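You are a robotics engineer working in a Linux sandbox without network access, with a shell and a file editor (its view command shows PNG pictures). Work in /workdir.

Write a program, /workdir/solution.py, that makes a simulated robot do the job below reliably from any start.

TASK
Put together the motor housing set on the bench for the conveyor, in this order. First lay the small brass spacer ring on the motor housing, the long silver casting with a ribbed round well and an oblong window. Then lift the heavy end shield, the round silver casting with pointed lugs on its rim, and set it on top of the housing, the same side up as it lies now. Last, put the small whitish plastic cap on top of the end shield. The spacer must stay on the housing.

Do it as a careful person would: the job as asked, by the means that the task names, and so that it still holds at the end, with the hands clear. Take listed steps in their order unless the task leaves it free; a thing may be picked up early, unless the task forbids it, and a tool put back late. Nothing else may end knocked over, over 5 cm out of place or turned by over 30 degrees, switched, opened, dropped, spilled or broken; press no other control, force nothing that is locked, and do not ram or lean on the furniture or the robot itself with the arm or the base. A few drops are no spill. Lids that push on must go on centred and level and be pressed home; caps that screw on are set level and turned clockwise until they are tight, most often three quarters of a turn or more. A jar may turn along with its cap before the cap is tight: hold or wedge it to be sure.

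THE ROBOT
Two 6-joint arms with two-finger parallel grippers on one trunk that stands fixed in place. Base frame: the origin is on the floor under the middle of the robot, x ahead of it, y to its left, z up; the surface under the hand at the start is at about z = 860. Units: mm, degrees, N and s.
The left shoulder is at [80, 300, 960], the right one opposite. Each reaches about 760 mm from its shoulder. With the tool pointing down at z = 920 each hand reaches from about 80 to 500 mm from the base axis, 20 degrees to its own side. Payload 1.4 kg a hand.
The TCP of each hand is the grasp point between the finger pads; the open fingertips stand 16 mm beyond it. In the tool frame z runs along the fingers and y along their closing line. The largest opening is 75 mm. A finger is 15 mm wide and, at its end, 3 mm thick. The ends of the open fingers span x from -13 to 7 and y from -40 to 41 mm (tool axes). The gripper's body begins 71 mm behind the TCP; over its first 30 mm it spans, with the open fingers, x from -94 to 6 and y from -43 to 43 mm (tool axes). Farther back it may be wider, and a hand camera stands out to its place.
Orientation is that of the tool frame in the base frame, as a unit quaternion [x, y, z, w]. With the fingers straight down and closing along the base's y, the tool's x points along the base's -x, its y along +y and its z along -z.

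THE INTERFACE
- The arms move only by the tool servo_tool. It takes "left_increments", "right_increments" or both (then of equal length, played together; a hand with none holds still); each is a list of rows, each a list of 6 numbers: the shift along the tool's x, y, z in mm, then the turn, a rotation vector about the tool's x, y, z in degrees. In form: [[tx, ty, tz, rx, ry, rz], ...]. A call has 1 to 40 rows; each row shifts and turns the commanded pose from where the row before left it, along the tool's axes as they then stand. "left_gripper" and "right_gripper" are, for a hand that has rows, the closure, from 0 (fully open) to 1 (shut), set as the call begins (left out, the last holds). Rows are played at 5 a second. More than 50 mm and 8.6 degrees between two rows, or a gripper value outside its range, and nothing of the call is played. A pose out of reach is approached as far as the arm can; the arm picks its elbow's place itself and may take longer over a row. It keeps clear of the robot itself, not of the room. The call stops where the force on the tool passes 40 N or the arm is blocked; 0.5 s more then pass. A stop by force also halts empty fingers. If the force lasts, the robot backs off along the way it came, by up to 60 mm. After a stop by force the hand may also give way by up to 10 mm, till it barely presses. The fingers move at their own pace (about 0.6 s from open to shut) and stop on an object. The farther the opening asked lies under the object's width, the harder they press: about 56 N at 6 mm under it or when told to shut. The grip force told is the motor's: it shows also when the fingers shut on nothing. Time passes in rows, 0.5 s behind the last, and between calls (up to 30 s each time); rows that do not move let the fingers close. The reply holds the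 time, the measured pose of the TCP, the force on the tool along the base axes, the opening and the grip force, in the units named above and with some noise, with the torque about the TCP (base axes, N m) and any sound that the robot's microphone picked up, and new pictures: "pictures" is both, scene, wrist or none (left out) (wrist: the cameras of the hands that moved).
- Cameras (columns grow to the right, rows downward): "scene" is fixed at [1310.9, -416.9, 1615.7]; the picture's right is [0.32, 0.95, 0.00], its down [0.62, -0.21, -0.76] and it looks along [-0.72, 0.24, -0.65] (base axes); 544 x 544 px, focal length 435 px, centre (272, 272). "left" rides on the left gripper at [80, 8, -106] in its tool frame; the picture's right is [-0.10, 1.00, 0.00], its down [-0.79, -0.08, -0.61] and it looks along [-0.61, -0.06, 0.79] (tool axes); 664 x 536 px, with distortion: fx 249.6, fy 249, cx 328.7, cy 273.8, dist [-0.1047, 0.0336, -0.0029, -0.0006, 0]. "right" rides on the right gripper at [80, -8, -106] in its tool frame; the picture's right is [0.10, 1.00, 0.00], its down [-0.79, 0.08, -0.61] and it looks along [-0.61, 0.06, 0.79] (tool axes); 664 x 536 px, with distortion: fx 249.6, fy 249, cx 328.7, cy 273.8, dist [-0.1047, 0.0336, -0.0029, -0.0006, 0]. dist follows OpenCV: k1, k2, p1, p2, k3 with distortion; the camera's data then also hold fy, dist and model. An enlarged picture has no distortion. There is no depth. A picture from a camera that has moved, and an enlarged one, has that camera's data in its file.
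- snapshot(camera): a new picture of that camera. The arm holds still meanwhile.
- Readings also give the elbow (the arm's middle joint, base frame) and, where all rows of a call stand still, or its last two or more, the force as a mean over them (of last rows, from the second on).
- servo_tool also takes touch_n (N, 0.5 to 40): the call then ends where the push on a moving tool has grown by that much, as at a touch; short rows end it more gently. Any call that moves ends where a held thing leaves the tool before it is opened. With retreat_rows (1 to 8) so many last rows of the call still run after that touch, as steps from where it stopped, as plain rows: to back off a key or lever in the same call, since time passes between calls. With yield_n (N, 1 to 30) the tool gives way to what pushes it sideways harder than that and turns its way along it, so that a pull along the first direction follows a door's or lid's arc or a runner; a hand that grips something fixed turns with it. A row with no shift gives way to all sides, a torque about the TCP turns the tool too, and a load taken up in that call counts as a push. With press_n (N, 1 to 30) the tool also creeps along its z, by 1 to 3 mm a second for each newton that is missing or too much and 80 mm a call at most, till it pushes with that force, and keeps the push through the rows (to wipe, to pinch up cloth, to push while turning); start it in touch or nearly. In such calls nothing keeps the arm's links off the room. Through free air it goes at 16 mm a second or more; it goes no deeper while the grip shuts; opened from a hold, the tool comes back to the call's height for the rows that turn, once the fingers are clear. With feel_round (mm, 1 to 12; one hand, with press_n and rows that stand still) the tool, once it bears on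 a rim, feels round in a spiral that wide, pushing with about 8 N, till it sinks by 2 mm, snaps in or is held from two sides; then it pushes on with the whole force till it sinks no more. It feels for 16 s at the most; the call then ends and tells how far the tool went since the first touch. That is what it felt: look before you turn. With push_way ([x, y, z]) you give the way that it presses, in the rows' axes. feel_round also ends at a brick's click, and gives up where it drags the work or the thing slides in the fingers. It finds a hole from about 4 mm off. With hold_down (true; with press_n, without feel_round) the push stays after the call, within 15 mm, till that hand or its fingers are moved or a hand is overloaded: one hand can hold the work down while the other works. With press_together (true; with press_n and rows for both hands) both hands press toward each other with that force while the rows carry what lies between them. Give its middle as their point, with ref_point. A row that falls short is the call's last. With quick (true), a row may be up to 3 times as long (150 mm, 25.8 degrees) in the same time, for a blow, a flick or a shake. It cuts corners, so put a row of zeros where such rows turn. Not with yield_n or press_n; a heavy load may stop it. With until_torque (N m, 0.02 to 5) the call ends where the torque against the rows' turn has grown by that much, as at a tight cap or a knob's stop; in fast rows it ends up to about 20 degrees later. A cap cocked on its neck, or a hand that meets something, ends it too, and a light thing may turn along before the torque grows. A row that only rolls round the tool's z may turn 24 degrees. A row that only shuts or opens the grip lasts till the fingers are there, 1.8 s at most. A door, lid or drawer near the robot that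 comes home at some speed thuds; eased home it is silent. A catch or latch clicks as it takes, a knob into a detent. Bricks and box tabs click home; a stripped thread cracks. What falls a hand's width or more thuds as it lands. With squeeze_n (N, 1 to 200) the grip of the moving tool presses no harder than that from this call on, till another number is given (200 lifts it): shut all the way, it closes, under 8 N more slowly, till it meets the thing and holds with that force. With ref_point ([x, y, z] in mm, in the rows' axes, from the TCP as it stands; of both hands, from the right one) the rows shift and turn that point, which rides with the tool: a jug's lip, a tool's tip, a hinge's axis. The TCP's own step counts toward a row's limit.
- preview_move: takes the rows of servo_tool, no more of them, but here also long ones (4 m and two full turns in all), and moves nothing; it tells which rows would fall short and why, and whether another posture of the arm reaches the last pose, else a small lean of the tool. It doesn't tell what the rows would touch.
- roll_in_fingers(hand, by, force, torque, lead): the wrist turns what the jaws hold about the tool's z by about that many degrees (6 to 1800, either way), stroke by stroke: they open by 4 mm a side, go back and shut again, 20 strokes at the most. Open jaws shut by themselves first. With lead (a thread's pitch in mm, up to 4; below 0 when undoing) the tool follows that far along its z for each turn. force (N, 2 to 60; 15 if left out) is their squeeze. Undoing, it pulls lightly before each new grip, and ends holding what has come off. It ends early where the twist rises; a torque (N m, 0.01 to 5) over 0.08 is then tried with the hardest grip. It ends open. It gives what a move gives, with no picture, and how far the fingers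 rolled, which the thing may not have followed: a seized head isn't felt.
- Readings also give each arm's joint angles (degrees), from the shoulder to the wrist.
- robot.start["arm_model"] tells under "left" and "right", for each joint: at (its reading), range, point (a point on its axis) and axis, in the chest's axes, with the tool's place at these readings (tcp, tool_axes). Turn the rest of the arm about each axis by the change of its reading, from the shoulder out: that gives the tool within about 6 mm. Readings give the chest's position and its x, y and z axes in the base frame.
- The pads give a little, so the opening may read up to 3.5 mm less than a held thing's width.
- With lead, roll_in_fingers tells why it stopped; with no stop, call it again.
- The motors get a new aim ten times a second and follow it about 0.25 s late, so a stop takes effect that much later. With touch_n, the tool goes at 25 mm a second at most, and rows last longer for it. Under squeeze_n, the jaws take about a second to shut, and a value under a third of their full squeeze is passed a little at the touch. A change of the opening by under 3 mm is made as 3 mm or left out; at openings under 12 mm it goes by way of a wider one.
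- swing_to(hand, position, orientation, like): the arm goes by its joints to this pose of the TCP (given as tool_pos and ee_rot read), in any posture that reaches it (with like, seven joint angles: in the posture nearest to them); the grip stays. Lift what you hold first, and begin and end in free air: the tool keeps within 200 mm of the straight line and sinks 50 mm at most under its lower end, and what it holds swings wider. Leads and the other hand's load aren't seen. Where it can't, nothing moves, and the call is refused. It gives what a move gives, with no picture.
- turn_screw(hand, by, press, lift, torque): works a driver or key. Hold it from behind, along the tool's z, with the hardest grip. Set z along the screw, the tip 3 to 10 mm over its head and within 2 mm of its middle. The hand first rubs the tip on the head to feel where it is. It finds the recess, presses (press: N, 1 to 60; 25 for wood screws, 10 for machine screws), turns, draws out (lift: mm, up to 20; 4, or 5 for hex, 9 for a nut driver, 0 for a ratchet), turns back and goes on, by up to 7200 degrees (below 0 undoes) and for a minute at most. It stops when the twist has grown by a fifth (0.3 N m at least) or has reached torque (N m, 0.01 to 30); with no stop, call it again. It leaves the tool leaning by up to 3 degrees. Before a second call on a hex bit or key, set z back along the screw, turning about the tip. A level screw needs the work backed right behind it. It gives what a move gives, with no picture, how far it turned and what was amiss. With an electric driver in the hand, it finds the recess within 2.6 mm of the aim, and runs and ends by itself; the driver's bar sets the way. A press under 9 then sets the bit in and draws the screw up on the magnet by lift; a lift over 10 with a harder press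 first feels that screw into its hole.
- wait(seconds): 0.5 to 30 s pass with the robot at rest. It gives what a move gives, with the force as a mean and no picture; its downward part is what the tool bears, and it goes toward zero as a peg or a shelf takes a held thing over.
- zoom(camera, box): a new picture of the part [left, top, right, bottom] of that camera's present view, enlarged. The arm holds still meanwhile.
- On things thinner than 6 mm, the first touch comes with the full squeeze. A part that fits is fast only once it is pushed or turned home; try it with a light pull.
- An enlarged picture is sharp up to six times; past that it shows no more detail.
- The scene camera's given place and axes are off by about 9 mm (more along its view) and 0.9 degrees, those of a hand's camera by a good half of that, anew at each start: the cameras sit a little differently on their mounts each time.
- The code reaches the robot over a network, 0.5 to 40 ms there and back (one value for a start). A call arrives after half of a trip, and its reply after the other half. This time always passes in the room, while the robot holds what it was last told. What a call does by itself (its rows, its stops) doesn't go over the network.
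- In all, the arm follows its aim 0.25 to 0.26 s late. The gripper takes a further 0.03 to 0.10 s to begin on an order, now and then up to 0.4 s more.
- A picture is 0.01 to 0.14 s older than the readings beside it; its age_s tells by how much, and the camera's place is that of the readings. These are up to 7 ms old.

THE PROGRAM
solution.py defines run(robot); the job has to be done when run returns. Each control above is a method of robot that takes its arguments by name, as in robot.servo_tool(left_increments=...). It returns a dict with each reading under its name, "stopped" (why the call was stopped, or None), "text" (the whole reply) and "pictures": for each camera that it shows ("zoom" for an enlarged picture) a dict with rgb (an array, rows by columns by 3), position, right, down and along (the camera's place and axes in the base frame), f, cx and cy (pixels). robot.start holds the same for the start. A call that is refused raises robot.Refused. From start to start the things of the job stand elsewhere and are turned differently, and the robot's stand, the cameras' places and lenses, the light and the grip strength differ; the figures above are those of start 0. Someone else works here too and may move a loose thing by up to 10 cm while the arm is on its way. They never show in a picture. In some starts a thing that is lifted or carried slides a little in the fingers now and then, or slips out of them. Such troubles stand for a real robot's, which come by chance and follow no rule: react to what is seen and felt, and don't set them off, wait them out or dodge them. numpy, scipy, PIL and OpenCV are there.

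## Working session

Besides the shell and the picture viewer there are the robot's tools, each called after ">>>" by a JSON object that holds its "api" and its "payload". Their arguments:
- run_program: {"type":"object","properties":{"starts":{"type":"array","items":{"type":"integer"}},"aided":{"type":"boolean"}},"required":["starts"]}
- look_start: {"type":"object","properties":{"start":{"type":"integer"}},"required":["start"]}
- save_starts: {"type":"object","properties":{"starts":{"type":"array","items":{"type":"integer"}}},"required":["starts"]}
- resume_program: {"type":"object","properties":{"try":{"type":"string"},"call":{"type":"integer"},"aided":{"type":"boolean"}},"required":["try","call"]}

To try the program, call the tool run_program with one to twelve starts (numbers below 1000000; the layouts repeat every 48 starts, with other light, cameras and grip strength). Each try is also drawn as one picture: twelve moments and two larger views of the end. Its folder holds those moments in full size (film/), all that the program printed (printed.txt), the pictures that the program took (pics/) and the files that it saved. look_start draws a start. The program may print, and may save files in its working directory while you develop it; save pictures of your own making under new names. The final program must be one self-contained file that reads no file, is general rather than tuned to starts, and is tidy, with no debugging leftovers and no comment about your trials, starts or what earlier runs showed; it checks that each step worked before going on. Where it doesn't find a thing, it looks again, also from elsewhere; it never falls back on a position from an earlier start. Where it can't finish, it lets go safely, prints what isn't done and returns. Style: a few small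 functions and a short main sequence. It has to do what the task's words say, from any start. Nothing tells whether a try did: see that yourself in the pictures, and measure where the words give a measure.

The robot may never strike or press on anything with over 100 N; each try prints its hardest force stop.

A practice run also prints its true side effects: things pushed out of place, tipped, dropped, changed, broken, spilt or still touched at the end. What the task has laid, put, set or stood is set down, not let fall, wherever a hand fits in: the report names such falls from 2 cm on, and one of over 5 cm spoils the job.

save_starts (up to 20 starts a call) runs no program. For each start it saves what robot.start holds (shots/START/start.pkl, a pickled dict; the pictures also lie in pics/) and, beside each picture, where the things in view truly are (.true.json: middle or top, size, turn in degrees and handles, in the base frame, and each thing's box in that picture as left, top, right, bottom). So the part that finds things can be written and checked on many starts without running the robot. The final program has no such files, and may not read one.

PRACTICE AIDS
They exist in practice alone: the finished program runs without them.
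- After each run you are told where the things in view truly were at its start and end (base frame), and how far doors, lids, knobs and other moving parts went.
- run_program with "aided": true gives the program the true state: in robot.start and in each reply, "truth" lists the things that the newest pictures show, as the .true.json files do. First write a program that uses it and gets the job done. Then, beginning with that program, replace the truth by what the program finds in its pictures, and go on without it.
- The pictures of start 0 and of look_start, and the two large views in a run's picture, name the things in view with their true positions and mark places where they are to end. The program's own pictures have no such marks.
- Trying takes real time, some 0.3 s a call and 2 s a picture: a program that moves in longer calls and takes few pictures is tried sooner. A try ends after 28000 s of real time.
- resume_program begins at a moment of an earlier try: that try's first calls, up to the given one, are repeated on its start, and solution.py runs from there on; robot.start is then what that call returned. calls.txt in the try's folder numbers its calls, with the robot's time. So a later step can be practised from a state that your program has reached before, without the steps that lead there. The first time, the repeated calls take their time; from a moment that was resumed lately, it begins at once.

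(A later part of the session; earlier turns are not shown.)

```bash
cd /workdir; ls; ls dev; cat dev/mk.sh; wc -l dev/main.py; sed -n 1,420p dev/main.py
```

```text
dev
pics
runs
shots
solution.py
start0
a2.py
a3.py
a4.py
a5.py
core.py
d1.py
dbg.py
e1.py
e10.py
e11.py
e12.py
e13.py
e2.py
e3.py
e4.py
e5.py
e6.py
e7.py
e8.py
e9.py
f1.py
fs.py
head.py
hl.sh
lay.py
lib0.py
lib1.py
lib2.py
m0.png
m1.png
m2.png
m3.png
main.py
mk.sh
mont.py
p1.py
q.py
reach.py
rz.py
show.py
t1.py
t2.py
t3.py
t4.py
t5.py
t6.py
util.py
v.png
vis.py
vis0.py
w1.py
x1.py
x2.py
x3.py
#!/bin/bash
cd /workdir
if [ "$1" = final ]; then grep -v '#DBG' dev/main.py > solution.py; else cat dev/main.py dev/dbg.py $1 > solution.py; fi
python3 -c "import ast;ast.parse(open('solution.py').read())"; wc -l solution.py
815 dev/main.py
"""Assemble the motor housing set: spacer on the housing, end shield on the housing, cap on the shield.

The shield weighs more than one hand may carry and lies beyond the other hand's reach, so it is
lifted one side at a time: the front onto the housing's rim, then the back, and then it is centred.
Lengths are in mm, angles in degrees, forces in N; poses are 4 x 4 matrices in the base frame.
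"""
import re
from itertools import product

import cv2
import numpy as np
from numpy.linalg import inv, norm
from scipy.spatial import ConvexHull
from scipy.spatial.transform import Rotation

BENCH = 860.0
UP = np.array([0.0, 0.0, 1.0])


class Trouble(Exception):
    """A step did not go as planned."""


# ---------------------------------------------------------------- geometry

def rot(axis, degrees):
    return cv2.Rodrigues(np.radians(degrees) * np.eye(3)["xyz".index(axis)])[0]


def frame(R=np.eye(3), p=(0, 0, 0)):
    T = np.eye(4)
    T[:3, :3], T[:3, 3] = R, p
    return T


def spot(T):
    return T[..., :3, 3]


def moved(T, shift):
    return frame(T[:3, :3], spot(T) + shift)


def turned(T, R, pivot):
    return frame(R @ T[:3, :3], pivot + R @ (spot(T) - pivot))


def carried(T, points):
    return points @ T[:3, :3].T + spot(T)


def heading(v):
    return np.degrees(np.arctan2(v[1], v[0]))


def unit(degrees):
    a = np.radians(degrees)
    return np.stack([np.cos(a), np.sin(a), 0 * a], -1)


def wrap(degrees):
    return (degrees + 180) % 360 - 180


def flat(v):
    return v * np.array([1, 1, 0])


def first(items):
    return items[0]


def lean(T):
    return np.degrees(np.arccos(min(T[2, 2], 1)))


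def between(A, B, mm, degrees=6):
    """Poses from A (left out) straight to B, in steps no longer than given."""
    turn, shift = Rotation.from_matrix(B[:3, :3] @ A[:3, :3].T).as_rotvec(), spot(B) - spot(A)
    n = int(max(norm(shift) / mm, np.degrees(norm(turn)) / degrees)) + 1
    return [frame(cv2.Rodrigues(turn * k / n)[0] @ A[:3, :3], spot(A) + shift * k / n) for k in range(1, n + 1)]


# ---------------------------------------------------------------- the parts

def circles(rings, n):
    """Edge points and their normals (towards the brighter side) for rings of x, y, z, radius, polarity."""
    out = unit((np.arange(n) + 0.5) * 360 / n)
    return np.hstack([[out * radius + [x, y, z], out * polarity] for x, y, z, radius, polarity in rings])


def lines(corners, facing):
    """Edge points and normals along a chain of corners, for a camera that looks along `facing`."""
    edges = []
    for a, b in zip(corners, corners[1:]):
        points, normal = np.linspace(a, b, 17)[1::2], np.cross(facing, np.subtract(b, a))
        edges.append([points, np.tile(normal / norm(normal), (len(points), 1))])
    return np.hstack(edges)


def holes(places, z):
    return circles([(x, y, z, radius, polarity) for x, y in places for radius, polarity in ((3.7, 1), (11, -1))], 8)


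def rim(radius, knobs):
    """Outline points of a round casting with bosses."""
    return np.vstack([radius * unit(np.arange(0, 360, 5))] + [12 * unit(np.arange(0, 360, 30)) + [x, y, 0] for x, y in knobs])


class Part:
    """A part's looks and shape. Its frame lies in the middle of its hub's top, `height` over its foot."""

    def __init__(self, name, height, rings, marks=None, outline=None, top=0, layer="grey", squeeze=None, hold=None):
        self.name, self.height, self.marks, self.outline = name, height, marks, outline
        self.layer, self.squeeze, self.hold = layer, squeeze, hold
        self.edges = circles([(0, 0, *ring) for ring in rings], 32)
        self.hub = self.edges[:, :64]
        if outline is not None:
            self.faces = ConvexHull(np.vstack([outline + UP * top, outline - UP * height])).equations

    def distance(self, pose, points):
        """How far the points stay outside the part's convex hull."""
        return (carried(inv(pose), points) @ self.faces[:, :3].T + self.faces[:, 3]).max(-1)


LUGS = [(41.7, 157.6), (122.6, 86.1), (133.7, -93.4), (-20.6, -148.9), (-133.3, -94.2), (-130, 74.6)]
BOSSES = [(-63.9, 119.6), (23.5, 133.5), (101.1, 91.1), (135.7, 9.9), (112.7, -75), (42, -128.7), (-46.6, -127.7),
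          (-158.2, -103.8), (-148.6, 82.2), (-217.5, 76.8), (-222.9, -99.4)]
WINDOW = [(-115, 87, 17), (-213, 77, 17), (-221, -102, 17), (-90, -112, 17)]
SPACER = Part("spacer", 12, [(0, 11, 1), (0, 18.3, -1)], layer="brass", squeeze=30, hold=1)
CAP = Part("cap", 20, [(0, 17.4, 1), (0, 19, -1)], squeeze=12, hold=7)
SHIELD = Part("end shield", 48, [(-0.4, 19.7, 1), (-0.5, 30.3, -1), (-3, 112.4, 1), (-2, 118.3, -1)],
              holes(LUGS, 0.7), rim(142, LUGS))
HOUSING = Part("housing", 59, [(-6, 36.7, 1), (-6.3, 45.1, -1), (-0.5, 17.3, 1), (-0.8, 26.6, -1), (9.1, 107, 1), (6.3, 125.9, -1)],
               np.hstack([holes(BOSSES, 19.3), lines(WINDOW, -UP)]), rim(147, BOSSES), top=19)
RIM = BENCH + 78                      # height of the housing's rim
GAPS = {0: 127, 56: 138, 112: 127, 182: 129, 238: 132, 293: 127}   # where the shield's rim can be pinched: direction, radius
WEIGHT, HEEL, GRIP = 19.6, 148, 128   # of the shield; radii at which it tips and at which it is pinched


# ---------------------------------------------------------------- seeing

class View:
    """A picture with its camera's geometry."""

    def __init__(self, picture, correction):
        left, _, right = np.linalg.svd(np.array([picture["right"], picture["down"], picture["along"]], float))
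        self.axes, self.place = left @ right, picture["position"] + correction
        self.focal = np.array([picture["f"], picture.get("fy", picture["f"])])
        self.centre, self.dist = np.array([picture["cx"], picture["cy"]]) - 0.5, picture.get("dist")
        self.size = np.array(picture["rgb"].shape[1::-1])
        rgb = cv2.GaussianBlur(picture["rgb"].astype(np.float32), (0, 0), 0.8)
        red, green, blue = cv2.split(rgb / np.median(rgb / (rgb.mean(2, keepdims=True) + 1), axis=(0, 1)))
        self.layers = {"grey": np.log((red + green + blue) / 3 + 10), "brass": np.log(np.maximum(red + green - blue, 0) + 10),
                       "yellow": (red - blue) / (red + blue + 20)}

    def project(self, points):
        x, y, z = np.moveaxis(((points - self.place) @ self.axes.T).astype(np.float32), -1, 0)
        z = np.maximum(z, np.hypot(x, y) / 2.5 + 1)
        x, y = x / z, y / z
        if self.dist is not None:
            k1, k2, p1, p2, k3 = self.dist
            r2 = x * x + y * y
            k = 1 + r2 * (k1 + r2 * (k2 + r2 * k3))
            x, y = x * k + 2 * p1 * x * y + p2 * (r2 + 2 * x * x), y * k + p1 * (r2 + 2 * y * y) + 2 * p2 * x * y
        return (np.stack([x, y], -1) * self.focal + self.centre).astype(np.float32)

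    def sample(self, points, layer):
        return cv2.remap(self.layers[layer], self.project(points), None, cv2.INTER_LINEAR, borderValue=np.nan)

    def box(self, centre, radius):
        """The part of the picture that shows so much around a point."""
        pixels = self.project(centre + radius * np.vstack([unit(np.arange(0, 360, 30)), UP / 2, -UP / 2]))
        half = self.size / 2 * np.clip((np.ptp(pixels, axis=0) / self.size).max(), 1 / 6, 1)
        middle = np.clip((pixels.min(0) + pixels.max(0)) / 2, half, self.size - half)
        return [int(v) for v in (*(middle - half), *(middle + half))]

    def at_height(self, pose, z):
        """The pose slid along the line of sight to a known height."""
        sight = spot(pose) - self.place
        return moved(pose, sight * (z - pose[2, 3]) / sight[2])


def agreement(view, model, poses, width, layer="grey"):
    """How well the picture's edges follow the model's at each of the poses: 1 at best."""
    scores = []
    for batch in np.array_split(poses, len(poses) // 2000 + 1):
        dark, bright = (view.sample((model[0] + side * width * model[1]) @ batch[:, :3, :3].swapaxes(1, 2) + spot(batch)[:, None], layer)
                        for side in (-1, 1))
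        scores.append(np.nan_to_num(np.tanh(4 * (bright - dark))).mean(1))
    return np.concatenate(scores)


def varied(pose, changes):
    """The pose after each of the changes: a shift and a rotation vector."""
    poses = np.tile(pose, (len(changes), 1, 1))
    poses[:, :3, :3] = Rotation.from_rotvec(changes[:, 3:], degrees=True).as_matrix() @ pose[:3, :3]
    poses[:, :3, 3] += changes[:, :3]
    return poses


def refine(view, model, pose, spread, widths, layer="grey"):
    """Cross-entropy fit; spread is the doubt in place, in distance, in tilt and in turn. Gives score and pose."""
    place, distance, tilt, turn = spread
    sight = (spot(pose) - view.place) / norm(spot(pose) - view.place)
    mean, doubt = np.zeros(6), np.diag(np.square([place, place, place, tilt, tilt, turn], dtype=float))
    doubt[:3, :3] += np.outer(sight, sight) * distance ** 2
    random = np.random.default_rng(0)
    for width in np.geomspace(*widths, 14):
        tries = random.multivariate_normal(mean, doubt, 400)
        best = tries[np.argsort(-agreement(view, model, varied(pose, tries), width, layer))[:50]]
        mean, doubt = best.mean(0), 0.3 * doubt + np.cov(best.T)
    fitted = varied(pose, mean[None])
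    return agreement(view, model, fitted, widths[1], layer)[0], fitted[0]


def peaks(view, model, poses, width, count, layer="grey"):
    """The best few of the poses that differ clearly from each other."""
    scores, ends = agreement(view, model, poses, width, layer), spot(poses) + 50 * poses[:, :3, 0]
    for _ in range(count):
        best = scores.argmax()
        scores[norm(ends - ends[best], axis=1) < 8] = -1
        yield poses[best]


def locate(view, part, guess, radius):
    """The part's pose within the radius of the guess, or None."""
    small, pixel = part.marks is None, norm(spot(guess) - view.place) / view.focal[0]
    step = 1.5 if small else 3
    grid = np.mgrid[-radius:radius:step, -radius:radius:step].reshape(2, -1).T @ guess[:3, :2].T
    grid = varied(guess, np.pad(grid, ((0, 0), (0, 3))))
    starts = [*peaks(view, part.hub, grid, 0.7 * step, 5, part.layer), *([] if small else peaks(view, part.edges, grid, 0.7 * step, 2))]
    spread, widths = (step, norm(spot(guess) - view.place) / 20, 3, 0), (step, max(pixel, 0.6 if small else 1))
    fits = [refine(view, part.edges, start, spread, widths, part.layer) for start in starts]
    fits = [fit for fit in fits if part is not SPACER or is_brass(view, fit[1])]
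    score, pose = max(fits, key=first, default=(0, guess))
    if not small:
        turns = varied(pose, np.outer(np.arange(360), np.r_[0, 0, 0, pose[:3, 2]]))
        model = np.hstack([part.edges, part.marks])
        starts = [*peaks(view, part.marks, turns, 2.5, 3), *peaks(view, part.marks, turns[np.r_[-10:10]], 2.5, 1)]
        score, pose = max((refine(view, model, start, (1.5, 5, 1, 1), (2.5, widths[1])) for start in starts), key=first)
    hub = agreement(view, part.hub, pose[None], widths[1], part.layer)[0]
    dbg_locate(view, part, guess, pose, score, hub, fits)  #DBG
    return pose if score > 0.5 or hub > 0.5 and score > 0.35 else None


def is_brass(view, pose):
    return np.nan_to_num(view.sample(carried(pose, 15 * unit(np.arange(0, 360, 20)))[None], "yellow")).mean() > 0.1


def is_bare(view, point):
    """Whether the picture shows no edge around this point of the bench."""
    patch = view.sample(point + np.moveaxis(np.mgrid[-48:49:4, -48:49:4, 0:1][..., 0], 0, -1), "grey")
    return bool(np.abs(np.gradient(patch)).max() < 0.06)


# ---------------------------------------------------------------- the arms

SHOULDER = {"left": np.array([60.0, 300, 960]), "right": np.array([60.0, -300, 960])}
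OUTSET, UPPER, FORE, BEND, WRIST, PALM = 20, 264, 252.3, 13.76, 73.8, np.array([44, 0, 166.6])
LOW, HIGH = np.array([-148, -88, 14, -88, -88, -118]), np.array([148, 118, 175, 88, 88, 118])
GIVE = np.array([0.716, 0.716, 0.716, 5.73, 5.73, 5.73])   # joint deflection per N m
STICK = np.array([0.2, 0.62, 0.4, 0.35, 0.3, 0.25])        # joint lag from friction, and its growth per N of load
STICK_PER_N = np.array([0.005, 0.028, 0.01, 0.005, 0.005, 0])
DOWN = np.diag([-1.0, 1.0, -1.0])
TIP = np.array([7.0, 0, 16])                               # lowest corner of the fingers, in the tool frame
FINGER = np.array([(6, 7.95, -15), (6, 5.4, -1), (6, 2.85, 13.2), (6, 0.15, 14), (-4.8, 0.15, 14), (-27, 0.5, -6)])
FINGERTIPS, BODY = (np.vstack([points, np.multiply(points, [1, -1, 1])]) for points in (
    [(7, 35, 16), (6, 39, -15), (-27, 33, -6)],
    [(6, 55, -71), (-94, 45, -71), (6, 50, -110), (89, 18, -100), (50, 12, -125), (-10, 35, -166), (-10, 35, -240)]))


def forward(side, q):
    azimuth, shoulder, elbow, pitch, yaw, roll = q
    links = np.radians([shoulder, shoulder + elbow - BEND, shoulder + elbow + pitch])
    wrist = np.array([np.sin(links), 0 * links, np.cos(links)]) @ [UPPER, FORE, WRIST] + [OUTSET, 0, 0]
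    R = rot("y", shoulder + elbow + pitch - 180) @ rot("x", yaw) @ DOWN @ rot("z", roll)
    return frame(rot("z", azimuth), SHOULDER[side]) @ frame(R, wrist + R @ PALM)


def joints(side, T):
    p = spot(T) - T[:3, :3] @ PALM - SHOULDER[side]
    R = rot("z", -heading(p)) @ T[:3, :3]
    yaw, slope = np.degrees(np.arcsin(np.clip(R[1, 2], -1, 1))), np.arctan2(R[0, 2], R[2, 2]) % (2 * np.pi)
    x, z = np.hypot(p[0], p[1]) - OUTSET - WRIST * np.sin(slope), p[2] - WRIST * np.cos(slope)
    bend = np.arccos(np.clip((x * x + z * z - UPPER ** 2 - FORE ** 2) / (2 * UPPER * FORE), -1, 0.99))
    shoulder = np.degrees(np.arctan2(x, z) - np.arctan2(FORE * np.sin(bend), UPPER + FORE * np.cos(bend)))
    elbow, slope = np.degrees(bend) + BEND, np.degrees(slope)
    rest = (rot("y", slope - 180) @ rot("x", yaw) @ DOWN).T @ R
    return np.array([heading(p), shoulder, elbow, slope - shoulder - elbow, yaw, heading(rest[:, 0])])


def strain(side, poses):
    """A cost that grows as the poses come near the joints' ends; infinite where they are out of reach."""
    angles = np.array([joints(side, T) for T in poses])
    spare = min((angles - LOW - [5, 5, 15, 8, 8, 8]).min(), (HIGH - 8 - angles).min())
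    return np.inf if spare < 0 else max(0, 25 - spare)


def levers(side, q):
    """Torque in each joint per N on the fingertips."""
    def pad(angles):
        return carried(forward(side, angles), np.array([14, 0, 8]))
    return np.array([pad(q + 0.01 * joint) - pad(q) for joint in np.eye(6)]) / np.radians(0.01) / 1000


def tool_at(tip, azimuth, tilt):
    """The tool pose with the fingers' lowest corner at a point, leaning forward by the tilt."""
    R = rot("z", azimuth) @ rot("y", -tilt) @ DOWN
    return frame(R, tip - R @ TIP)


def backed(T, height):
    """The tool pose so much higher on its slanting way in."""
    return moved(T, height * (UP + 0.7 * np.cross(UP, T[:3, 1])))


class Hand:
    """One arm. Its soft joints are led by their sag, their friction and the expected load."""

    def __init__(self, robot, side):
        self.robot, self.side = robot, side
        self.read(robot.start)
        self.command = self.pose
        self.sag, self.way, self.force, self.mount = np.zeros(6), np.zeros(6), np.zeros(3), None

    def read(self, reply):
        self.reply = reply  #DBG
        self.pose = frame(Rotation.from_quat(reply[self.side + "_ee_rot"]).as_matrix(), reply[self.side + "_tool_pos"])
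        self.width = reply[self.side + "_grip_width"]

    def bearing(self, point):
        return heading(point - SHOULDER[self.side])

    def play(self, commands, **options):
        poses = [self.command] + [T for a, b in zip([self.command, *commands], commands) for T in between(a, b, 48, 8.4)]
        steps = inv(poses[:-1]) @ poses[1:]
        rows = np.hstack([spot(steps), Rotation.from_matrix(steps[:, :3, :3]).as_rotvec(degrees=True)]).tolist()
        for i in range(0, len(rows), 40):
            reply = self.robot.servo_tool(**{self.side + "_increments": rows[i:i + 40]}, **options)
            self.read(reply)
            short = re.search(r"out of reach.*?row (\d+)", reply["text"])
            if reply["stopped"]:
                self.command, self.force = self.pose, np.zeros(3)
            else:
                self.command = poses[i + int(short[1]) if short else min(i + 40, len(rows))]
            if reply["stopped"] or short:
                return False
        return True

    def follow(self, path, force=(0, 0, 0), learn=0.0):
        """Go through the poses while the push changes evenly to the given force; False if stopped."""
        q, commands = joints(self.side, self.pose), []
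        for T, push in zip(path, np.linspace(self.force, force, len(path) + 1)[1:]):
            last, q, self.force = q, joints(self.side, T), push
            self.way = np.clip(self.way + (q - last) / 0.15, -1, 1)
            lead = self.sag + self.way * (STICK + STICK_PER_N * norm(push)) + GIVE * (levers(self.side, q) @ push)
            commands.append(forward(self.side, q + lead))
        done = self.play(commands)
        if done and learn and norm(spot(self.pose) - spot(path[-1])) > 15:
            self.command = forward(self.side, joints(self.side, self.pose) + lead)
        elif done:
            self.sag = np.clip(self.sag + learn * (q - joints(self.side, self.pose)), -3, 3)
        dbg_move(self, path[-1])  #DBG
        return done

    def go(self, goal, mm=20, learn=0.0):
        return self.follow(between(self.pose, goal, mm), learn=learn)

    def hover(self, goal):
        """Go straight to a pose in free air and trim what is left."""
        done = self.go(goal, learn=0.6)
        for _ in range(3):
            if done and norm(spot(self.pose) - spot(goal)) > 2:
                done = self.go(goal, learn=0.5)
        if not done:
            raise Trouble("the arm was stopped on its way")

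    def fly(self, goal):
        """Go to a far pose by the joints, drawn in and raised while the arm swings round."""
        start, end = joints(self.side, self.pose), joints(self.side, goal)
        stations = [start, end]
        if abs(end[0] - start[0]) > 25:
            stations[1:1] = [[q[0], -5, 95, 55, 0, 0] for q in (start, end)]
        angles = [np.linspace(a, b, int(np.abs(np.subtract(b, a)).max() / 5) + 2)[1:] for a, b in zip(stations, stations[1:])]
        return self.follow([forward(self.side, q) for q in np.vstack(angles)], learn=0.6)

    def grip(self, width, squeeze=200):
        self.play([self.command] * 8, squeeze_n=squeeze, **{self.side + "_gripper": 1 - width / 75})
        dbg_move(self, self.pose, 'grip')  #DBG

    def holds(self):
        return 25 < self.width < 66

    def relax(self):
        """Give up the push and sink with any load until something else bears it."""
        for _ in range(5):
            before = self.pose
            self.follow([before] * 8)
            if norm(spot(self.pose) - spot(before)) < 4:
                break

    def picture(self, box=None):
        self.read(self.robot.wait(seconds=0.5))
        shot = self.robot.zoom(camera=self.side, box=box) if box else self.robot.snapshot(camera=self.side)
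        mount = np.zeros(3) if self.mount is None else self.mount
        return View(shot["pictures"]["zoom" if box else self.side], self.pose[:3, :3] @ mount)

    def calibrate(self):
        """Find how far the camera sits from its given place, by the open fingers' outline."""
        fingers = np.hstack([lines(FINGER * [1, side, 1] + [0, side * self.width / 2, 0], side * np.array([-0.55, 0, 0.83])) for side in (1, -1)])
        score, seen = refine(self.picture([210, 170, 450, 364]), fingers, self.pose, (7, 0, 0, 0), (2.5, 0.4))
        if score > 0.55:
            self.mount = spot(inv(seen) @ self.pose)
        log('mount', self.side, self.mount, score)  #DBG

    def see(self, part, guess, radius):
        if self.mount is None and self.width > 70:
            self.calibrate()
        view = self.picture()
```

```bash
cd /workdir; sed -n 420,900p dev/main.py
```

```text
        view = self.picture()
        if part.marks is None:
            view = self.picture(view.box(spot(guess), radius + 40))
        return locate(view, part, guess, radius)

    def overlook(self, point):
        """Take a high pose from which the camera looks down on the point."""
        azimuth, reach = self.bearing(point), norm(flat(point - SHOULDER[self.side]))
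        self.fly(tool_at(flat(SHOULDER[self.side]) + unit(azimuth) * np.clip(reach - 180, 230, 420) + UP * 1090, azimuth, 28))


# ---------------------------------------------------------------- the bench

class Cell:
    """The robot's hands and cameras, and where the parts were last seen."""

    def __init__(self, robot):
        self.robot, self.hands = robot, [Hand(robot, "left"), Hand(robot, "right")]
        self.correction, self.known, self.footing = np.zeros(3), {}, []
        self.scene = View(robot.start["pictures"]["scene"], self.correction)

    def park(self):
        """Draw both arms back to where they hide least of the bench from the scene camera."""
        sights = np.linspace(self.scene.place, [[450, -450, 900], [700, 0, 900], [450, 0, 900], [450, 450, 900]], 40).reshape(-1, 1, 3)
        for hand in self.hands:
            outward = 1 if hand.side == "left" else -1
            rests = [tool_at(SHOULDER[hand.side] + 240 * unit(outward * azimuth) + UP * height, outward * azimuth, 40)
                     for azimuth in (0, 40, 80) for height in (190, 120)]
            rest = max(rests, key=lambda T: min(220, norm(sights - carried(T, np.array([[0, 0, 0], -PALM, -1.6 * PALM])), axis=2).min()))
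            if norm(spot(hand.pose) - spot(rest)) > 25:
                if hand.pose[2, 3] < 1040:
                    hand.go(backed(hand.pose, min(120, 1060 - hand.pose[2, 3])))
                hand.fly(rest)

    def let_go(self):
        """Lower whatever a hand bears until it rests, open the fingers and back off."""
        for hand in self.hands:
            if hand.width < 70:
                hand.relax()
                hand.grip(75)
                hand.go(backed(hand.pose, 45), 8)

    def see(self, part, guess, radius):
        """Look for the part with the scene camera."""
        box = self.scene.box(spot(guess) - self.correction, radius + (40 if part.marks is None else 190))
        self.view = View(self.robot.zoom(camera="scene", box=box)["pictures"]["zoom"], self.correction)
        return locate(self.view, part, guess, radius)

    def find(self, part, guesses=()):
        """Look at the guesses, then all over the bench, then from the hands."""
        radius, likely = (130, [500, 270]) if part.marks is None else (200, [550, 0 if part is HOUSING else -400])
        tiles = sorted(product(np.arange(270 + radius, 800, 2 * radius - 10), likely[1] + (2 * radius - 10) * np.arange(-3, 4)),
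                       key=lambda tile: norm(np.subtract(tile, likely)))
        looks = [(guess, 45) for guess in guesses] + [(frame(p=[x, y, BENCH + part.height]), radius) for x, y in tiles if abs(y) < 700]
        self.park()
        for guess, radius in looks:
            pose = self.see(part, guess, radius)
            if pose is not None and abs(pose[2, 3] - self.rest_height(part, pose)) < 50:
                self.known[part] = self.view.at_height(pose, self.rest_height(part, pose))
                return self.known[part]
        for guess, radius in looks:
            hand = self.nearest(spot(guess))
            hand.overlook(spot(guess))
            pose = hand.see(part, guess, radius)
            self.park()
            if pose is not None and abs(pose[2, 3] - self.rest_height(part, pose)) < 50:
                self.known[part] = moved(pose, UP * (self.rest_height(part, pose) - pose[2, 3]))
                return self.known[part]
        raise Trouble(f"the {part.name} was not found")

    def rest_height(self, part, pose):
        """The height that the part's frame must have, by what it stands on."""
        if part is SHIELD and lean(pose) > 9:
            return BENCH + HEEL * np.sin(np.radians(lean(pose))) + SHIELD.height * pose[2, 2]
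        if part is SHIELD:
            return (RIM if pose[2, 3] > RIM + 10 else BENCH) + SHIELD.height
        base = None if part is HOUSING else self.base_under(spot(pose))
        return (BENCH if base is None else self.known[base][2, 3]) + part.height

    def base_under(self, point):
        return next((base for base in (SHIELD, HOUSING) if norm(flat(point - spot(self.known[base]))) < 140), None)

    def nearest(self, point):
        return min(self.hands, key=lambda hand: norm(point - SHOULDER[hand.side]))

    def survey(self):
        """Find the castings, and tie the scene camera to the arms by a hand's look at the housing."""
        housing = self.find(HOUSING)
        hand = self.nearest(spot(housing))
        hand.overlook(spot(housing))
        near = hand.see(HOUSING, housing, 100)
        self.park()
        far = self.see(HOUSING, housing, 100)
        if near is not None and far is not None:
            self.known[HOUSING] = frame(far[:3, :3], flat(spot(near)) + UP * housing[2, 3])
            self.correction = spot(self.known[HOUSING]) - spot(far)
        log('correction', self.correction)  #DBG
        self.footing += [*carried(self.known[HOUSING], 0.8 * HOUSING.outline), spot(self.find(SHIELD))]

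    def crowding(self, poses, touched=None):
        """A cost that grows as the hand comes near the bench or a casting; the fingers may enter the touched one."""
        body, fingers = (np.vstack([carried(T, points) for T in poses]) for points in (BODY, FINGERTIPS))
        room = body[:, 2].min() - BENCH
        for base in (HOUSING, SHIELD):
            points = body if base is touched else np.vstack([body, fingers])
            room = min(room, base.distance(self.known[base], points).min())
        return max(0, 25 - room) + 8 * max(0, 3 - room)


def close_in(hand, part, pose, goal_for):
    """Bring the hand just over a goal that depends on the part's pose, looking on the way. Gives the goal."""
    for height, radius in ((85, 36), (40, 15)):
        hand.hover(backed(goal_for(pose), height))
        pose = hand.see(part, pose, radius)
        if pose is None:
            raise Trouble(f"the {part.name} is not where it was")
    hand.hover(backed(goal_for(pose), 28))
    return goal_for(pose)


# ---------------------------------------------------------------- the small parts

def holding(part, foot, azimuth, tilt):
    """The tool pose that holds the part while it stands on the point."""
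    return tool_at(foot + UP * part.hold - 3 * unit(azimuth), azimuth, tilt)


def ways_in(cell, hand, part, foot):
    """For each tilt, the cost and azimuth of the best way in to the part standing on the point."""
    touched = cell.base_under(foot)

    def way(tilt, turn):
        azimuth = hand.bearing(foot) + turn
        poses = [backed(holding(part, foot, azimuth, tilt), height) for height in (0, 30, 60, 95)]
        cost = strain(hand.side, poses) + abs(turn) / 6 + tilt / 5
        return cost + cell.crowding(poses, touched) if cost < np.inf else cost, azimuth
    return {tilt: min(way(tilt, turn) for turn in range(-60, 61, 15)) for tilt in range(24, 57, 4)}


def plan_carry(cell, part, start, end):
    """Cost, hand, tilt and the two azimuths of the best way to bring the part from one point to another."""
    plans = []
    for hand in cell.hands:
        picks, places = (ways_in(cell, hand, part, foot) for foot in (start, end))
        plans += [(picks[tilt][0] + places[tilt][0], hand, tilt, picks[tilt][1], places[tilt][1]) for tilt in picks]
    return min(plans, key=first)


def stopover(cell, part, start, end):
    """Cost and place of the best bare spot on the bench at which one hand can pass the part to the other."""
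    bench = ConvexHull(np.array(cell.footing)[:, :2]).equations
    grid = np.array(list(product(range(300, 701, 30), range(-240, 301, 30), [BENCH])))
    room = HOUSING.distance(cell.known[HOUSING], grid)
    grid = grid[((grid[:, :2] @ bench[:, :2].T + bench[:, 2]).max(1) < 10) & (room > 45) & (room < 160)]
    grid = grid[np.max([norm(flat(grid - shoulder), axis=1) for shoulder in SHOULDER.values()], axis=0) < 690]
    if not len(grid):
        return np.inf, None
    hand = cell.nearest(start)
    hand.overlook(grid.mean(0))
    view = hand.picture()
    cell.park()
    return min(((plan_carry(cell, part, start, place)[0] + plan_carry(cell, part, place, end)[0], place)
                for place in grid if is_bare(view, place)), key=first, default=(np.inf, None))


def carry(cell, hand, goal):
    """Bring what the hand holds to a pose in free air, by a low way clear of the castings."""
    start = hand.pose
    vias = [moved(start, flat(start[:3, :3] @ [back, side, 0]) + UP * (height - start[2, 3]))
            for back, side, height in product((0, 60, 120, 180), (0, -40, 40), (start[2, 3] + 20, RIM + 50, RIM + 100))]
    via = min(vias, key=lambda T: strain(hand.side, [T]) + norm(spot(T) - spot(start)) / 20
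              + 3 * cell.crowding(between(start, T, 30)[1:] + between(T, goal, 30)))
    if not (hand.go(via, learn=0.3) and hand.go(goal, learn=0.6) and hand.holds()):
        raise Trouble("the part did not stay in the hand")


def pick(cell, hand, part, azimuth, tilt):
    """Take the part up. Gives the tool pose in which it was gripped."""
    def grasp_for(pose):
        return holding(part, spot(pose) - UP * part.height, azimuth, tilt)
    hand.fly(backed(grasp_for(cell.known[part]), 150))
    grasp = close_in(hand, part, cell.known[part], grasp_for)
    hand.grip(62)
    hand.go(grasp, 6)
    hand.grip(0, part.squeeze)
    hand.go(backed(grasp, 30), 8)
    if not hand.holds():
        raise Trouble(f"the fingers missed the {part.name}")
    return grasp


def set_down(hand, goal, doubt):
    hand.go(backed(goal, 6), 6)
    hand.go(moved(goal, -UP * doubt), 3)
    hand.relax()
    hand.grip(62)
    hand.go(backed(hand.pose, 45), 8)
    hand.grip(75)


def bring(cell, part, base):
    """Take the part to the base's hub, or as far as a spot from which the other hand can. Gives where it should be."""
    start, end = spot(cell.known[part]) - UP * part.height, spot(cell.known[base])
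    plan = plan_carry(cell, part, start, end)
    if plan[0] > 110:
        cost, place = stopover(cell, part, start, end)
        log('stopover', cost, place, 'direct', plan[0])  #DBG
        if cost < plan[0]:
            base, end, plan = None, place, plan_carry(cell, part, start, place)
    cost, hand, tilt, pick_azimuth, azimuth = plan
    log('PLAN', part.name, cost, hand.side, tilt, pick_azimuth - hand.bearing(start), azimuth - hand.bearing(end), start, end)  #DBG
    if cost == np.inf:
        raise Trouble(f"the {part.name} cannot be brought to its place")
    grasp = pick(cell, hand, part, pick_azimuth, tilt)
    try:
        if base is None:
            goal = holding(part, end + UP * (carried(grasp, TIP)[2] - part.hold - start[2]), azimuth, tilt)
            carry(cell, hand, backed(goal, 30))
        else:
            carry(cell, hand, backed(holding(part, end, azimuth, tilt), 85))
            goal = close_in(hand, base, cell.known[base], lambda pose: holding(part, spot(pose), azimuth, tilt))
    except Trouble:
        if hand.holds():
            carry(cell, hand, backed(grasp, 30))
            set_down(hand, grasp, 3)
        raise
    set_down(hand, goal, 12 if base is None else 5)
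    return frame(p=end + UP * part.height)


def put(cell, part, base):
    """Stand the part on the base's hub, and see that it is there."""
    guesses = []
    for _ in range(7):
        hub = spot(cell.find(base, [cell.known[base]]))
        pose = cell.find(part, guesses)
        log('OFF', part.name, spot(pose) - hub)  #DBG
        tru(cell.robot, 'spacer', 'cap', 'shield', 'housing')  #DBG
        if norm(flat(spot(pose) - hub)) < 12:
            return
        if cell.base_under(spot(pose)) is None:
            cell.footing.append(spot(pose))
        try:
            guesses = [bring(cell, part, base), pose]
        except Trouble as trouble:
            print(f"Trying again: {trouble}.")
            cell.let_go()
            guesses = [pose]
    raise Trouble(f"the {part.name} would not stay on the {base.name}")


# ---------------------------------------------------------------- the shield

def through(poses):
    return [T for a, b in zip(poses, poses[1:]) for T in between(a, b, 18, 4)]


def front_lift(shield, housing, way):
    """Tip the shield up on its heel, aim it at the housing and draw its front over the rim."""
    heel = flat(spot(shield)) + UP * BENCH - HEEL * unit(way)
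    for off in sorted(range(-24, 25, 3), key=abs):
        aim = heading(spot(housing) - heel) + off
        edge = (carried(housing, HOUSING.outline) - heel) @ rot("z", aim)
        ahead, aside, _ = min(edge[abs(edge[:, 1]) < 150], key=first, default=(0, np.inf, 0))
        if abs(aside) < 35:
            raised = turned(shield, rot("z", way) @ rot("y", -23) @ rot("z", -way), heel)
            aimed = turned(raised, rot("z", aim - way), heel)
            path = through([shield, raised, aimed, moved(aimed, unit(aim) * (ahead - 220))])
            return path, [WEIGHT * HEEL / (HEEL + GRIP)] * len(path), len(path), abs(wrap(aim - way)) / 2 + abs(off) / 2
    return None


def back_lift(shield, housing):
    """Raise the leaning shield's back until it is level, and bring it in over the well."""
    way = heading(-shield[:3, 2])
    uphill, underside = rot("z", way) @ rot("y", -lean(shield))[:, 0], spot(shield) - SHIELD.height * shield[:3, 2]
    edge = underside + uphill * (RIM - underside[2]) / uphill[2]
    level = turned(shield, rot("z", way) @ rot("y", lean(shield)) @ rot("z", -way), edge)
    borne = moved(level, unit(way) * ((edge - spot(level)) @ unit(way) + 45))
    needed = through([shield, level, borne])
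    path = needed + through([borne, moved(borne, flat(spot(housing) - spot(borne)))])
    overhangs = np.maximum((edge - spot(np.array(path))) @ unit(way), 0)
    return path, WEIGHT * overhangs / (overhangs + GRIP), len(needed), 0


def slide(shield, housing, way):
    """Move the shield on the rim towards the middle of the well."""
    shift = flat(spot(housing) - spot(shield))
    askew = 90 - abs(90 - abs(wrap(heading(shift) - way)))
    path = through([shield, moved(shield, shift)])
    return (path, [0] * len(path), 1, askew) if askew < 45 else None


def next_stage(shield, housing, gap):
    """What can be done with the shield pinched at the gap: its poses, the hand's share of its weight at each,
    how many of the poses have to be reached, and a cost."""
    way = heading(shield[:3, :3] @ unit(gap))
    if lean(shield) > 9:
        return back_lift(shield, housing) if abs(wrap(way - heading(shield[:3, 2]))) < 30 else None
    if shield[2, 3] > RIM:
        return slide(shield, housing, way)
    return front_lift(shield, housing, way) if abs(wrap(way - heading(spot(housing) - spot(shield)))) < 60 else None


def plan_shield(cell):
    """The best hand, pinch (in the shield's frame), shield poses and shares of its weight for the next stage."""
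    shield, plans = cell.known[SHIELD], []
    for gap in GAPS:
        stage = next_stage(shield, cell.known[HOUSING], gap)
        for hand, side, tilt in product(cell.hands, (-90, 90), range(24, 53, 4)) if stage else ():
            path, shares, needed, cost = stage
            pinch = tool_at(GAPS[gap] * unit(gap) - 18 * UP, gap + side, tilt)
            way_in = [backed(shield @ pinch, height) for height in (0, 45, 90)]
            strains = np.maximum.accumulate([strain(hand.side, way_in)] + [strain(hand.side, [T @ pinch]) for T in path])
            count = np.isfinite(strains[1:]).sum()
            if count >= needed:
                cost += strains[count] + tilt / 2 + 8 * (len(path) - count) + cell.crowding(way_in, SHIELD)
                plans.append((cost, hand, pinch, path[:count], shares[:count], (gap, side, tilt, count, len(path))))
    if not plans:
        raise Trouble("the end shield is out of reach")
    log('PLAN shield', [(round(p[0]), p[1].side, p[-1]) for p in sorted(plans, key=first)[:3]])  #DBG
    return min(plans, key=first)[1:5]


def haul(hand, path, shares):
    """Lead the hand through the poses with its share of the weight, pushing as hard as the drag turns out to need."""
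    push = np.zeros(3)
    hand.follow([hand.pose] * 8, UP * shares[0])
    for goal, share in zip(path, shares):
        for _ in range(10):
            if not hand.follow([goal] * 3, push + UP * share) or not hand.holds():
                raise Trouble("the end shield did not follow the hand")
            miss = spot(goal) - spot(hand.pose)
            push = flat(push + 0.1 * miss) + UP * np.clip(push[2] + 0.08 * miss[2], -share / 4, share / 4)
            push *= 15 / max(15, norm(push))
            if norm(flat(miss)) < (3 if goal is path[-1] else 15):
                break
        if norm(flat(miss)) > 25:
            raise Trouble("the end shield is stuck")


def move_shield(cell):
    """Pinch the shield's rim and bring it one stage further. Gives where it should then be."""
    hand, pinch, path, shares = plan_shield(cell)
    shield = cell.known[SHIELD]
    hand.fly(backed(shield @ pinch, 150))
    hand.go(moved(close_in(hand, SHIELD, shield, lambda pose: pose @ pinch), -6 * UP), 6)
    hand.grip(0)
    dbg_scene(cell, spot(hand.pose), 110)  #DBG
    if not hand.holds():
        raise Trouble("the fingers missed the end shield's rim")
    grasp = inv(shield) @ frame(hand.pose[:3, :3], spot(shield @ pinch))
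    offset = spot(hand.pose) - spot(shield @ pinch)
    haul(hand, [moved(T @ grasp, offset) for T in path], shares)
    tru(cell.robot, 'spacer', 'shield', 'housing')  #DBG
    hand.relax()
    reached = moved(hand.pose, -offset) @ inv(grasp)
    cell.let_go()
    return reached


def mount_shield(cell):
    """Bring the shield onto the housing, and see that it lies level over the well."""
    guesses = [cell.known[SHIELD]]
    for _ in range(4):
        shield = cell.find(SHIELD, guesses)
        if shield[2, 3] < RIM and lean(shield) < 9:
            cell.find(HOUSING, [cell.known[HOUSING]])
        log('OFF shield', spot(shield) - spot(cell.known[HOUSING]), lean(shield))  #DBG
        tru(cell.robot, 'spacer', 'cap', 'shield', 'housing')  #DBG
        if shield[2, 3] > RIM and lean(shield) < 9 and norm(flat(spot(shield) - spot(cell.known[HOUSING]))) < 10:
            return
        try:
            guesses = [move_shield(cell), shield]
        except Trouble as trouble:
            print(f"Trying again: {trouble}.")
            cell.let_go()
            guesses = [shield]
    raise Trouble("the end shield could not be centred on the housing")


def run(robot):
    cell = Cell(robot)
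    steps = {"finding the castings": cell.survey,
             "the spacer on the housing": lambda: put(cell, SPACER, HOUSING),
             "the end shield on the housing": lambda: mount_shield(cell),
             "the cap on the end shield": lambda: put(cell, CAP, SHIELD)}
    try:
        for name in list(steps):
            steps[name]()
            del steps[name]
        print("Done.")
    except (Trouble, robot.Refused) as trouble:
        print(f"Not done: {', '.join(steps)} ({trouble}).")
        cell.let_go()
    cell.park()
```

```bash
cd /workdir; cat dev/dbg.py; echo ------; cat dev/x3.py; echo ------; cat dev/x1.py; echo -----; cat dev/x2.py; echo ------; cat dev/p1.py; echo -----; cat dev/q.py; echo ----; cat dev/hl.sh; ls runs | tail -20
```

```text
import builtins, pickle
LOG=open('log.txt','w')
def log(*a,**k): builtins.print(*[round(float(x),2) if isinstance(x,(float,np.floating)) else x for x in a],file=LOG,flush=True)
def print(*a): builtins.print(*a); log('PRINT',*a)
np.set_printoptions(suppress=True,precision=1,linewidth=220,legacy='1.25')
def dbg_move(s,E,tag=''):
    r=s.reply
    log(f"  t={r['time']} {s.side[0]} {tag} goal {E[:3,3]} err {s.pose[:3,3]-E[:3,3]} rot {Rotation.from_matrix(s.pose[:3,:3]@E[:3,:3].T).as_rotvec(degrees=True)} ff {s.force} lag {norm(s.pose[:3,3]-s.command[:3,3]):.0f} dq {joints(s.side,s.command)-joints(s.side,s.pose)} F {r[s.side+'_contact_force']} w {s.width} g {r[s.side+'_grip_force']}", ('STOP '+r["stopped"]) if r["stopped"] else "", *['ODD '+str(v)[:160] for k,v in r.items() if 'reach' in k or 'sound' in k or 'hear' in k])
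def dbg_locate(view,part,guess,pose,score,hub,fits):
    log(' LOC',part.name,'from',view.place.round(),'at',spot(pose),'d',spot(pose)-spot(guess),'lean',lean(pose),'yaw',heading(pose[:3,0]),'score',score,'hub',hub,[round(float(f[0]),2) for f in fits])
def thing(r, name):
    for t in r.get("truth",[]):
        if name in t["name"].split()[-1]: return t
def tru(robot, *names):
    if 'truth' not in robot.start: return
    r = robot.snapshot(camera='scene')
    log('   TRUTH', [(n, t['centre'], t['yaw'], t['tilt']) for n in names for t in [thing(r, n)] if t]); return r
def dbg_scene(cell,P,half):
    if 'truth' in cell.robot.start: cell.robot.zoom(camera='scene',box=cell.scene.box(P-cell.correction,half))
------
def run(robot):
    cell = Cell(robot); cell.survey()
    try: mount_shield(cell)
    except Trouble as t: print(t)
------
def run(robot):
    cell = Cell(robot); hand = cell.hands[0]
    for opt,tilt,w,n in (({},35,(22,22,12),6),({},35,(1e9,1e9,5),6),({'yield_n':30},35,(1e9,1e9,5),6),({},35,(10,1e9,1e9),6),({},35,(1e9,7,1e9),6),({},35,(22,22,12),2)):
        r,az=560,8
        P=flat(SHOULDER['left'])+unit(az)*r+UP*BENCH
        T=tool_at(P,az,tilt)
        hand.fly(backed(T,80)); hand.grip(0); hand.go(moved(T,-UP*8),6)
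        c0=hand.command; q0=joints('left',c0)
        def cmd(k): return forward('left',q0+np.array([0,k/w[0],k/w[1],k/w[2],0,0]))
        log(opt,w,n); t=hand.reply['time']
        for k in range(50,240,10):
            ok=hand.play([cmd(k)]*n,**opt)
            C=cmd(k)
            log(k,hand.reply['time']-t,spot(hand.pose),'lag',norm(spot(C)-spot(hand.pose)),'rot',np.degrees(Rotation.from_matrix(C[:3,:3]@hand.pose[:3,:3].T).magnitude()),'dq',joints('left',C)-joints('left',hand.pose),hand.reply['left_contact_force'],(hand.reply['stopped'] or '')[:60]); t=hand.reply['time']
            if not ok: break
        hand.go(backed(T,80),10); hand.command=hand.pose
-----
def run(robot):
    cell = Cell(robot); cell.survey(); hand = cell.hands[1]
    for gap in GAPS:
        shield=cell.find(SHIELD,[cell.known[SHIELD]])
        opts=[(strain('right',[backed(shield@tool_at(GRIP*unit(gap)-15*UP,gap+side,tilt),h) for h in (0,45,90)])+tilt,side,tilt) for side in(-90,90) for tilt in range(24,53,4)]
        c,side,tilt=min(opts); log('GAP',gap,c,side,tilt)
        if c==np.inf: continue
        pinch=tool_at(GRIP*unit(gap)-15*UP,gap+side,tilt)
        hand.fly(backed(shield@pinch,150))
        G=close_in(hand,SHIELD,shield,lambda p:p@pinch)
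        for d in (0,5,10,15,22,30):
            hand.go(moved(G,-UP*d),6); z=hand.pose[2,3]-G[2,3]-15
            if d==30: dbg_scene(cell,spot(hand.pose),90)
            hand.grip(0); log('   RES gap',gap,'tilt',tilt,'asked',-15-d,'reached',z,'after',hand.pose[2,3]-G[2,3]-15,'w',hand.width)
            hand.grip(75); hand.go(G,6)
        cell.let_go(); hand.go(backed(G,60),8)
------
exec(open('/workdir/dev/q.py').read())
class R:
    def __init__(s,n): s.start=pickle.load(open(f'/workdir/shots/{n}/start.pkl','rb'))
def setup(n):
    cell=Cell(R(n))
    t={a['name'].split()[-1]:a for a in json.load(open(f'/workdir/shots/{n}/pics/000_scene.true.json'))['things']}
    h=t['housing']; cell.known[HOUSING]=frame(rot('z',h['yaw']),flat(np.array(h['centre']))+43*unit(h['yaw'])+UP*919)
    s=t['shield']; cell.known[SHIELD]=frame(rot('z',s['yaw']),flat(np.array(s['centre']))+rot('z',s['yaw'])@[3,-3,0]+UP*908)
    for k,p in (('spacer',SPACER),('cap',CAP)): cell.known[p]=frame(p=flat(np.array(t[k]['centre']))+UP*(860+p.height))
    return cell
def lagof(hand,T,push):
    q=joints(hand.side,T); lead=GIVE*(levers(hand.side,q)@push)
    return norm(spot(forward(hand.side,q+lead))-spot(T)), abs(lead).max()
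if __name__=='__main__':
  for n in range(48):
    cell=setup(n); out=[]
    for k in range(4):
        try: hand,pinch,path,shares=plan_shield(cell)
        except Trouble as e: out.append('FAIL'); break
        L=np.max([lagof(hand,T@pinch,UP*s) for T,s in zip(path,shares)],0)
        r=max(norm(flat(spot(T@pinch)-SHOULDER[hand.side])) for T in path)
        out.append(f"{hand.side[0]} n{len(path)} r{r:.0f} tilt{np.degrees(np.arccos(-pinch[2,2])):.0f} lag{L[0]:.0f}/{L[1]:.0f}")
        S=path[-1]
        if lean(S)>9:
            way=heading(-S[:3,2]); up=rot('z',way)@rot('y',-lean(S))[:,0]; heel=spot(S)-48*S[:3,2]-HEEL*up
            S=turned(S,rot('z',way)@rot('y',23-19.5)@rot('z',-way),heel)
        cell.known[SHIELD]=S
        if lean(S)<9 and norm(flat(spot(S)-spot(cell.known[HOUSING])))<10: break
    print(n,' | '.join(out))
-----
import sys; sys.path.insert(0,'/workdir/dev')
exec(open('/workdir/dev/main.py').read())
import pickle, json
np.set_printoptions(suppress=True,precision=1,linewidth=220,legacy='1.25')
def log(*a,**k): pass
dbg_locate=dbg_move=tru=dbg_scene=log
----
#!/bin/bash
# haul lines only
grep -E "PLAN|TRUTH|PRINT|OFF|STOP|ODD|grip goal|ff \[[^]]*[1-9]" $1/log.txt | sed -E 's/ +/ /g; s/\[ /[/g; s/ g [0-9.]+//; s/stopped in//; s/the commanded.*//' | cut -c1-${2:-200}
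024_start24
024_start29
024_start33
024_start36
024_start39
024_start47
024_start7
024_start8
025_start13
025_start21
026_start47
027_start13
027_start28
027_start46
027_start47
028_start47
029_start13
029_start21
029_start47
030_start47
```

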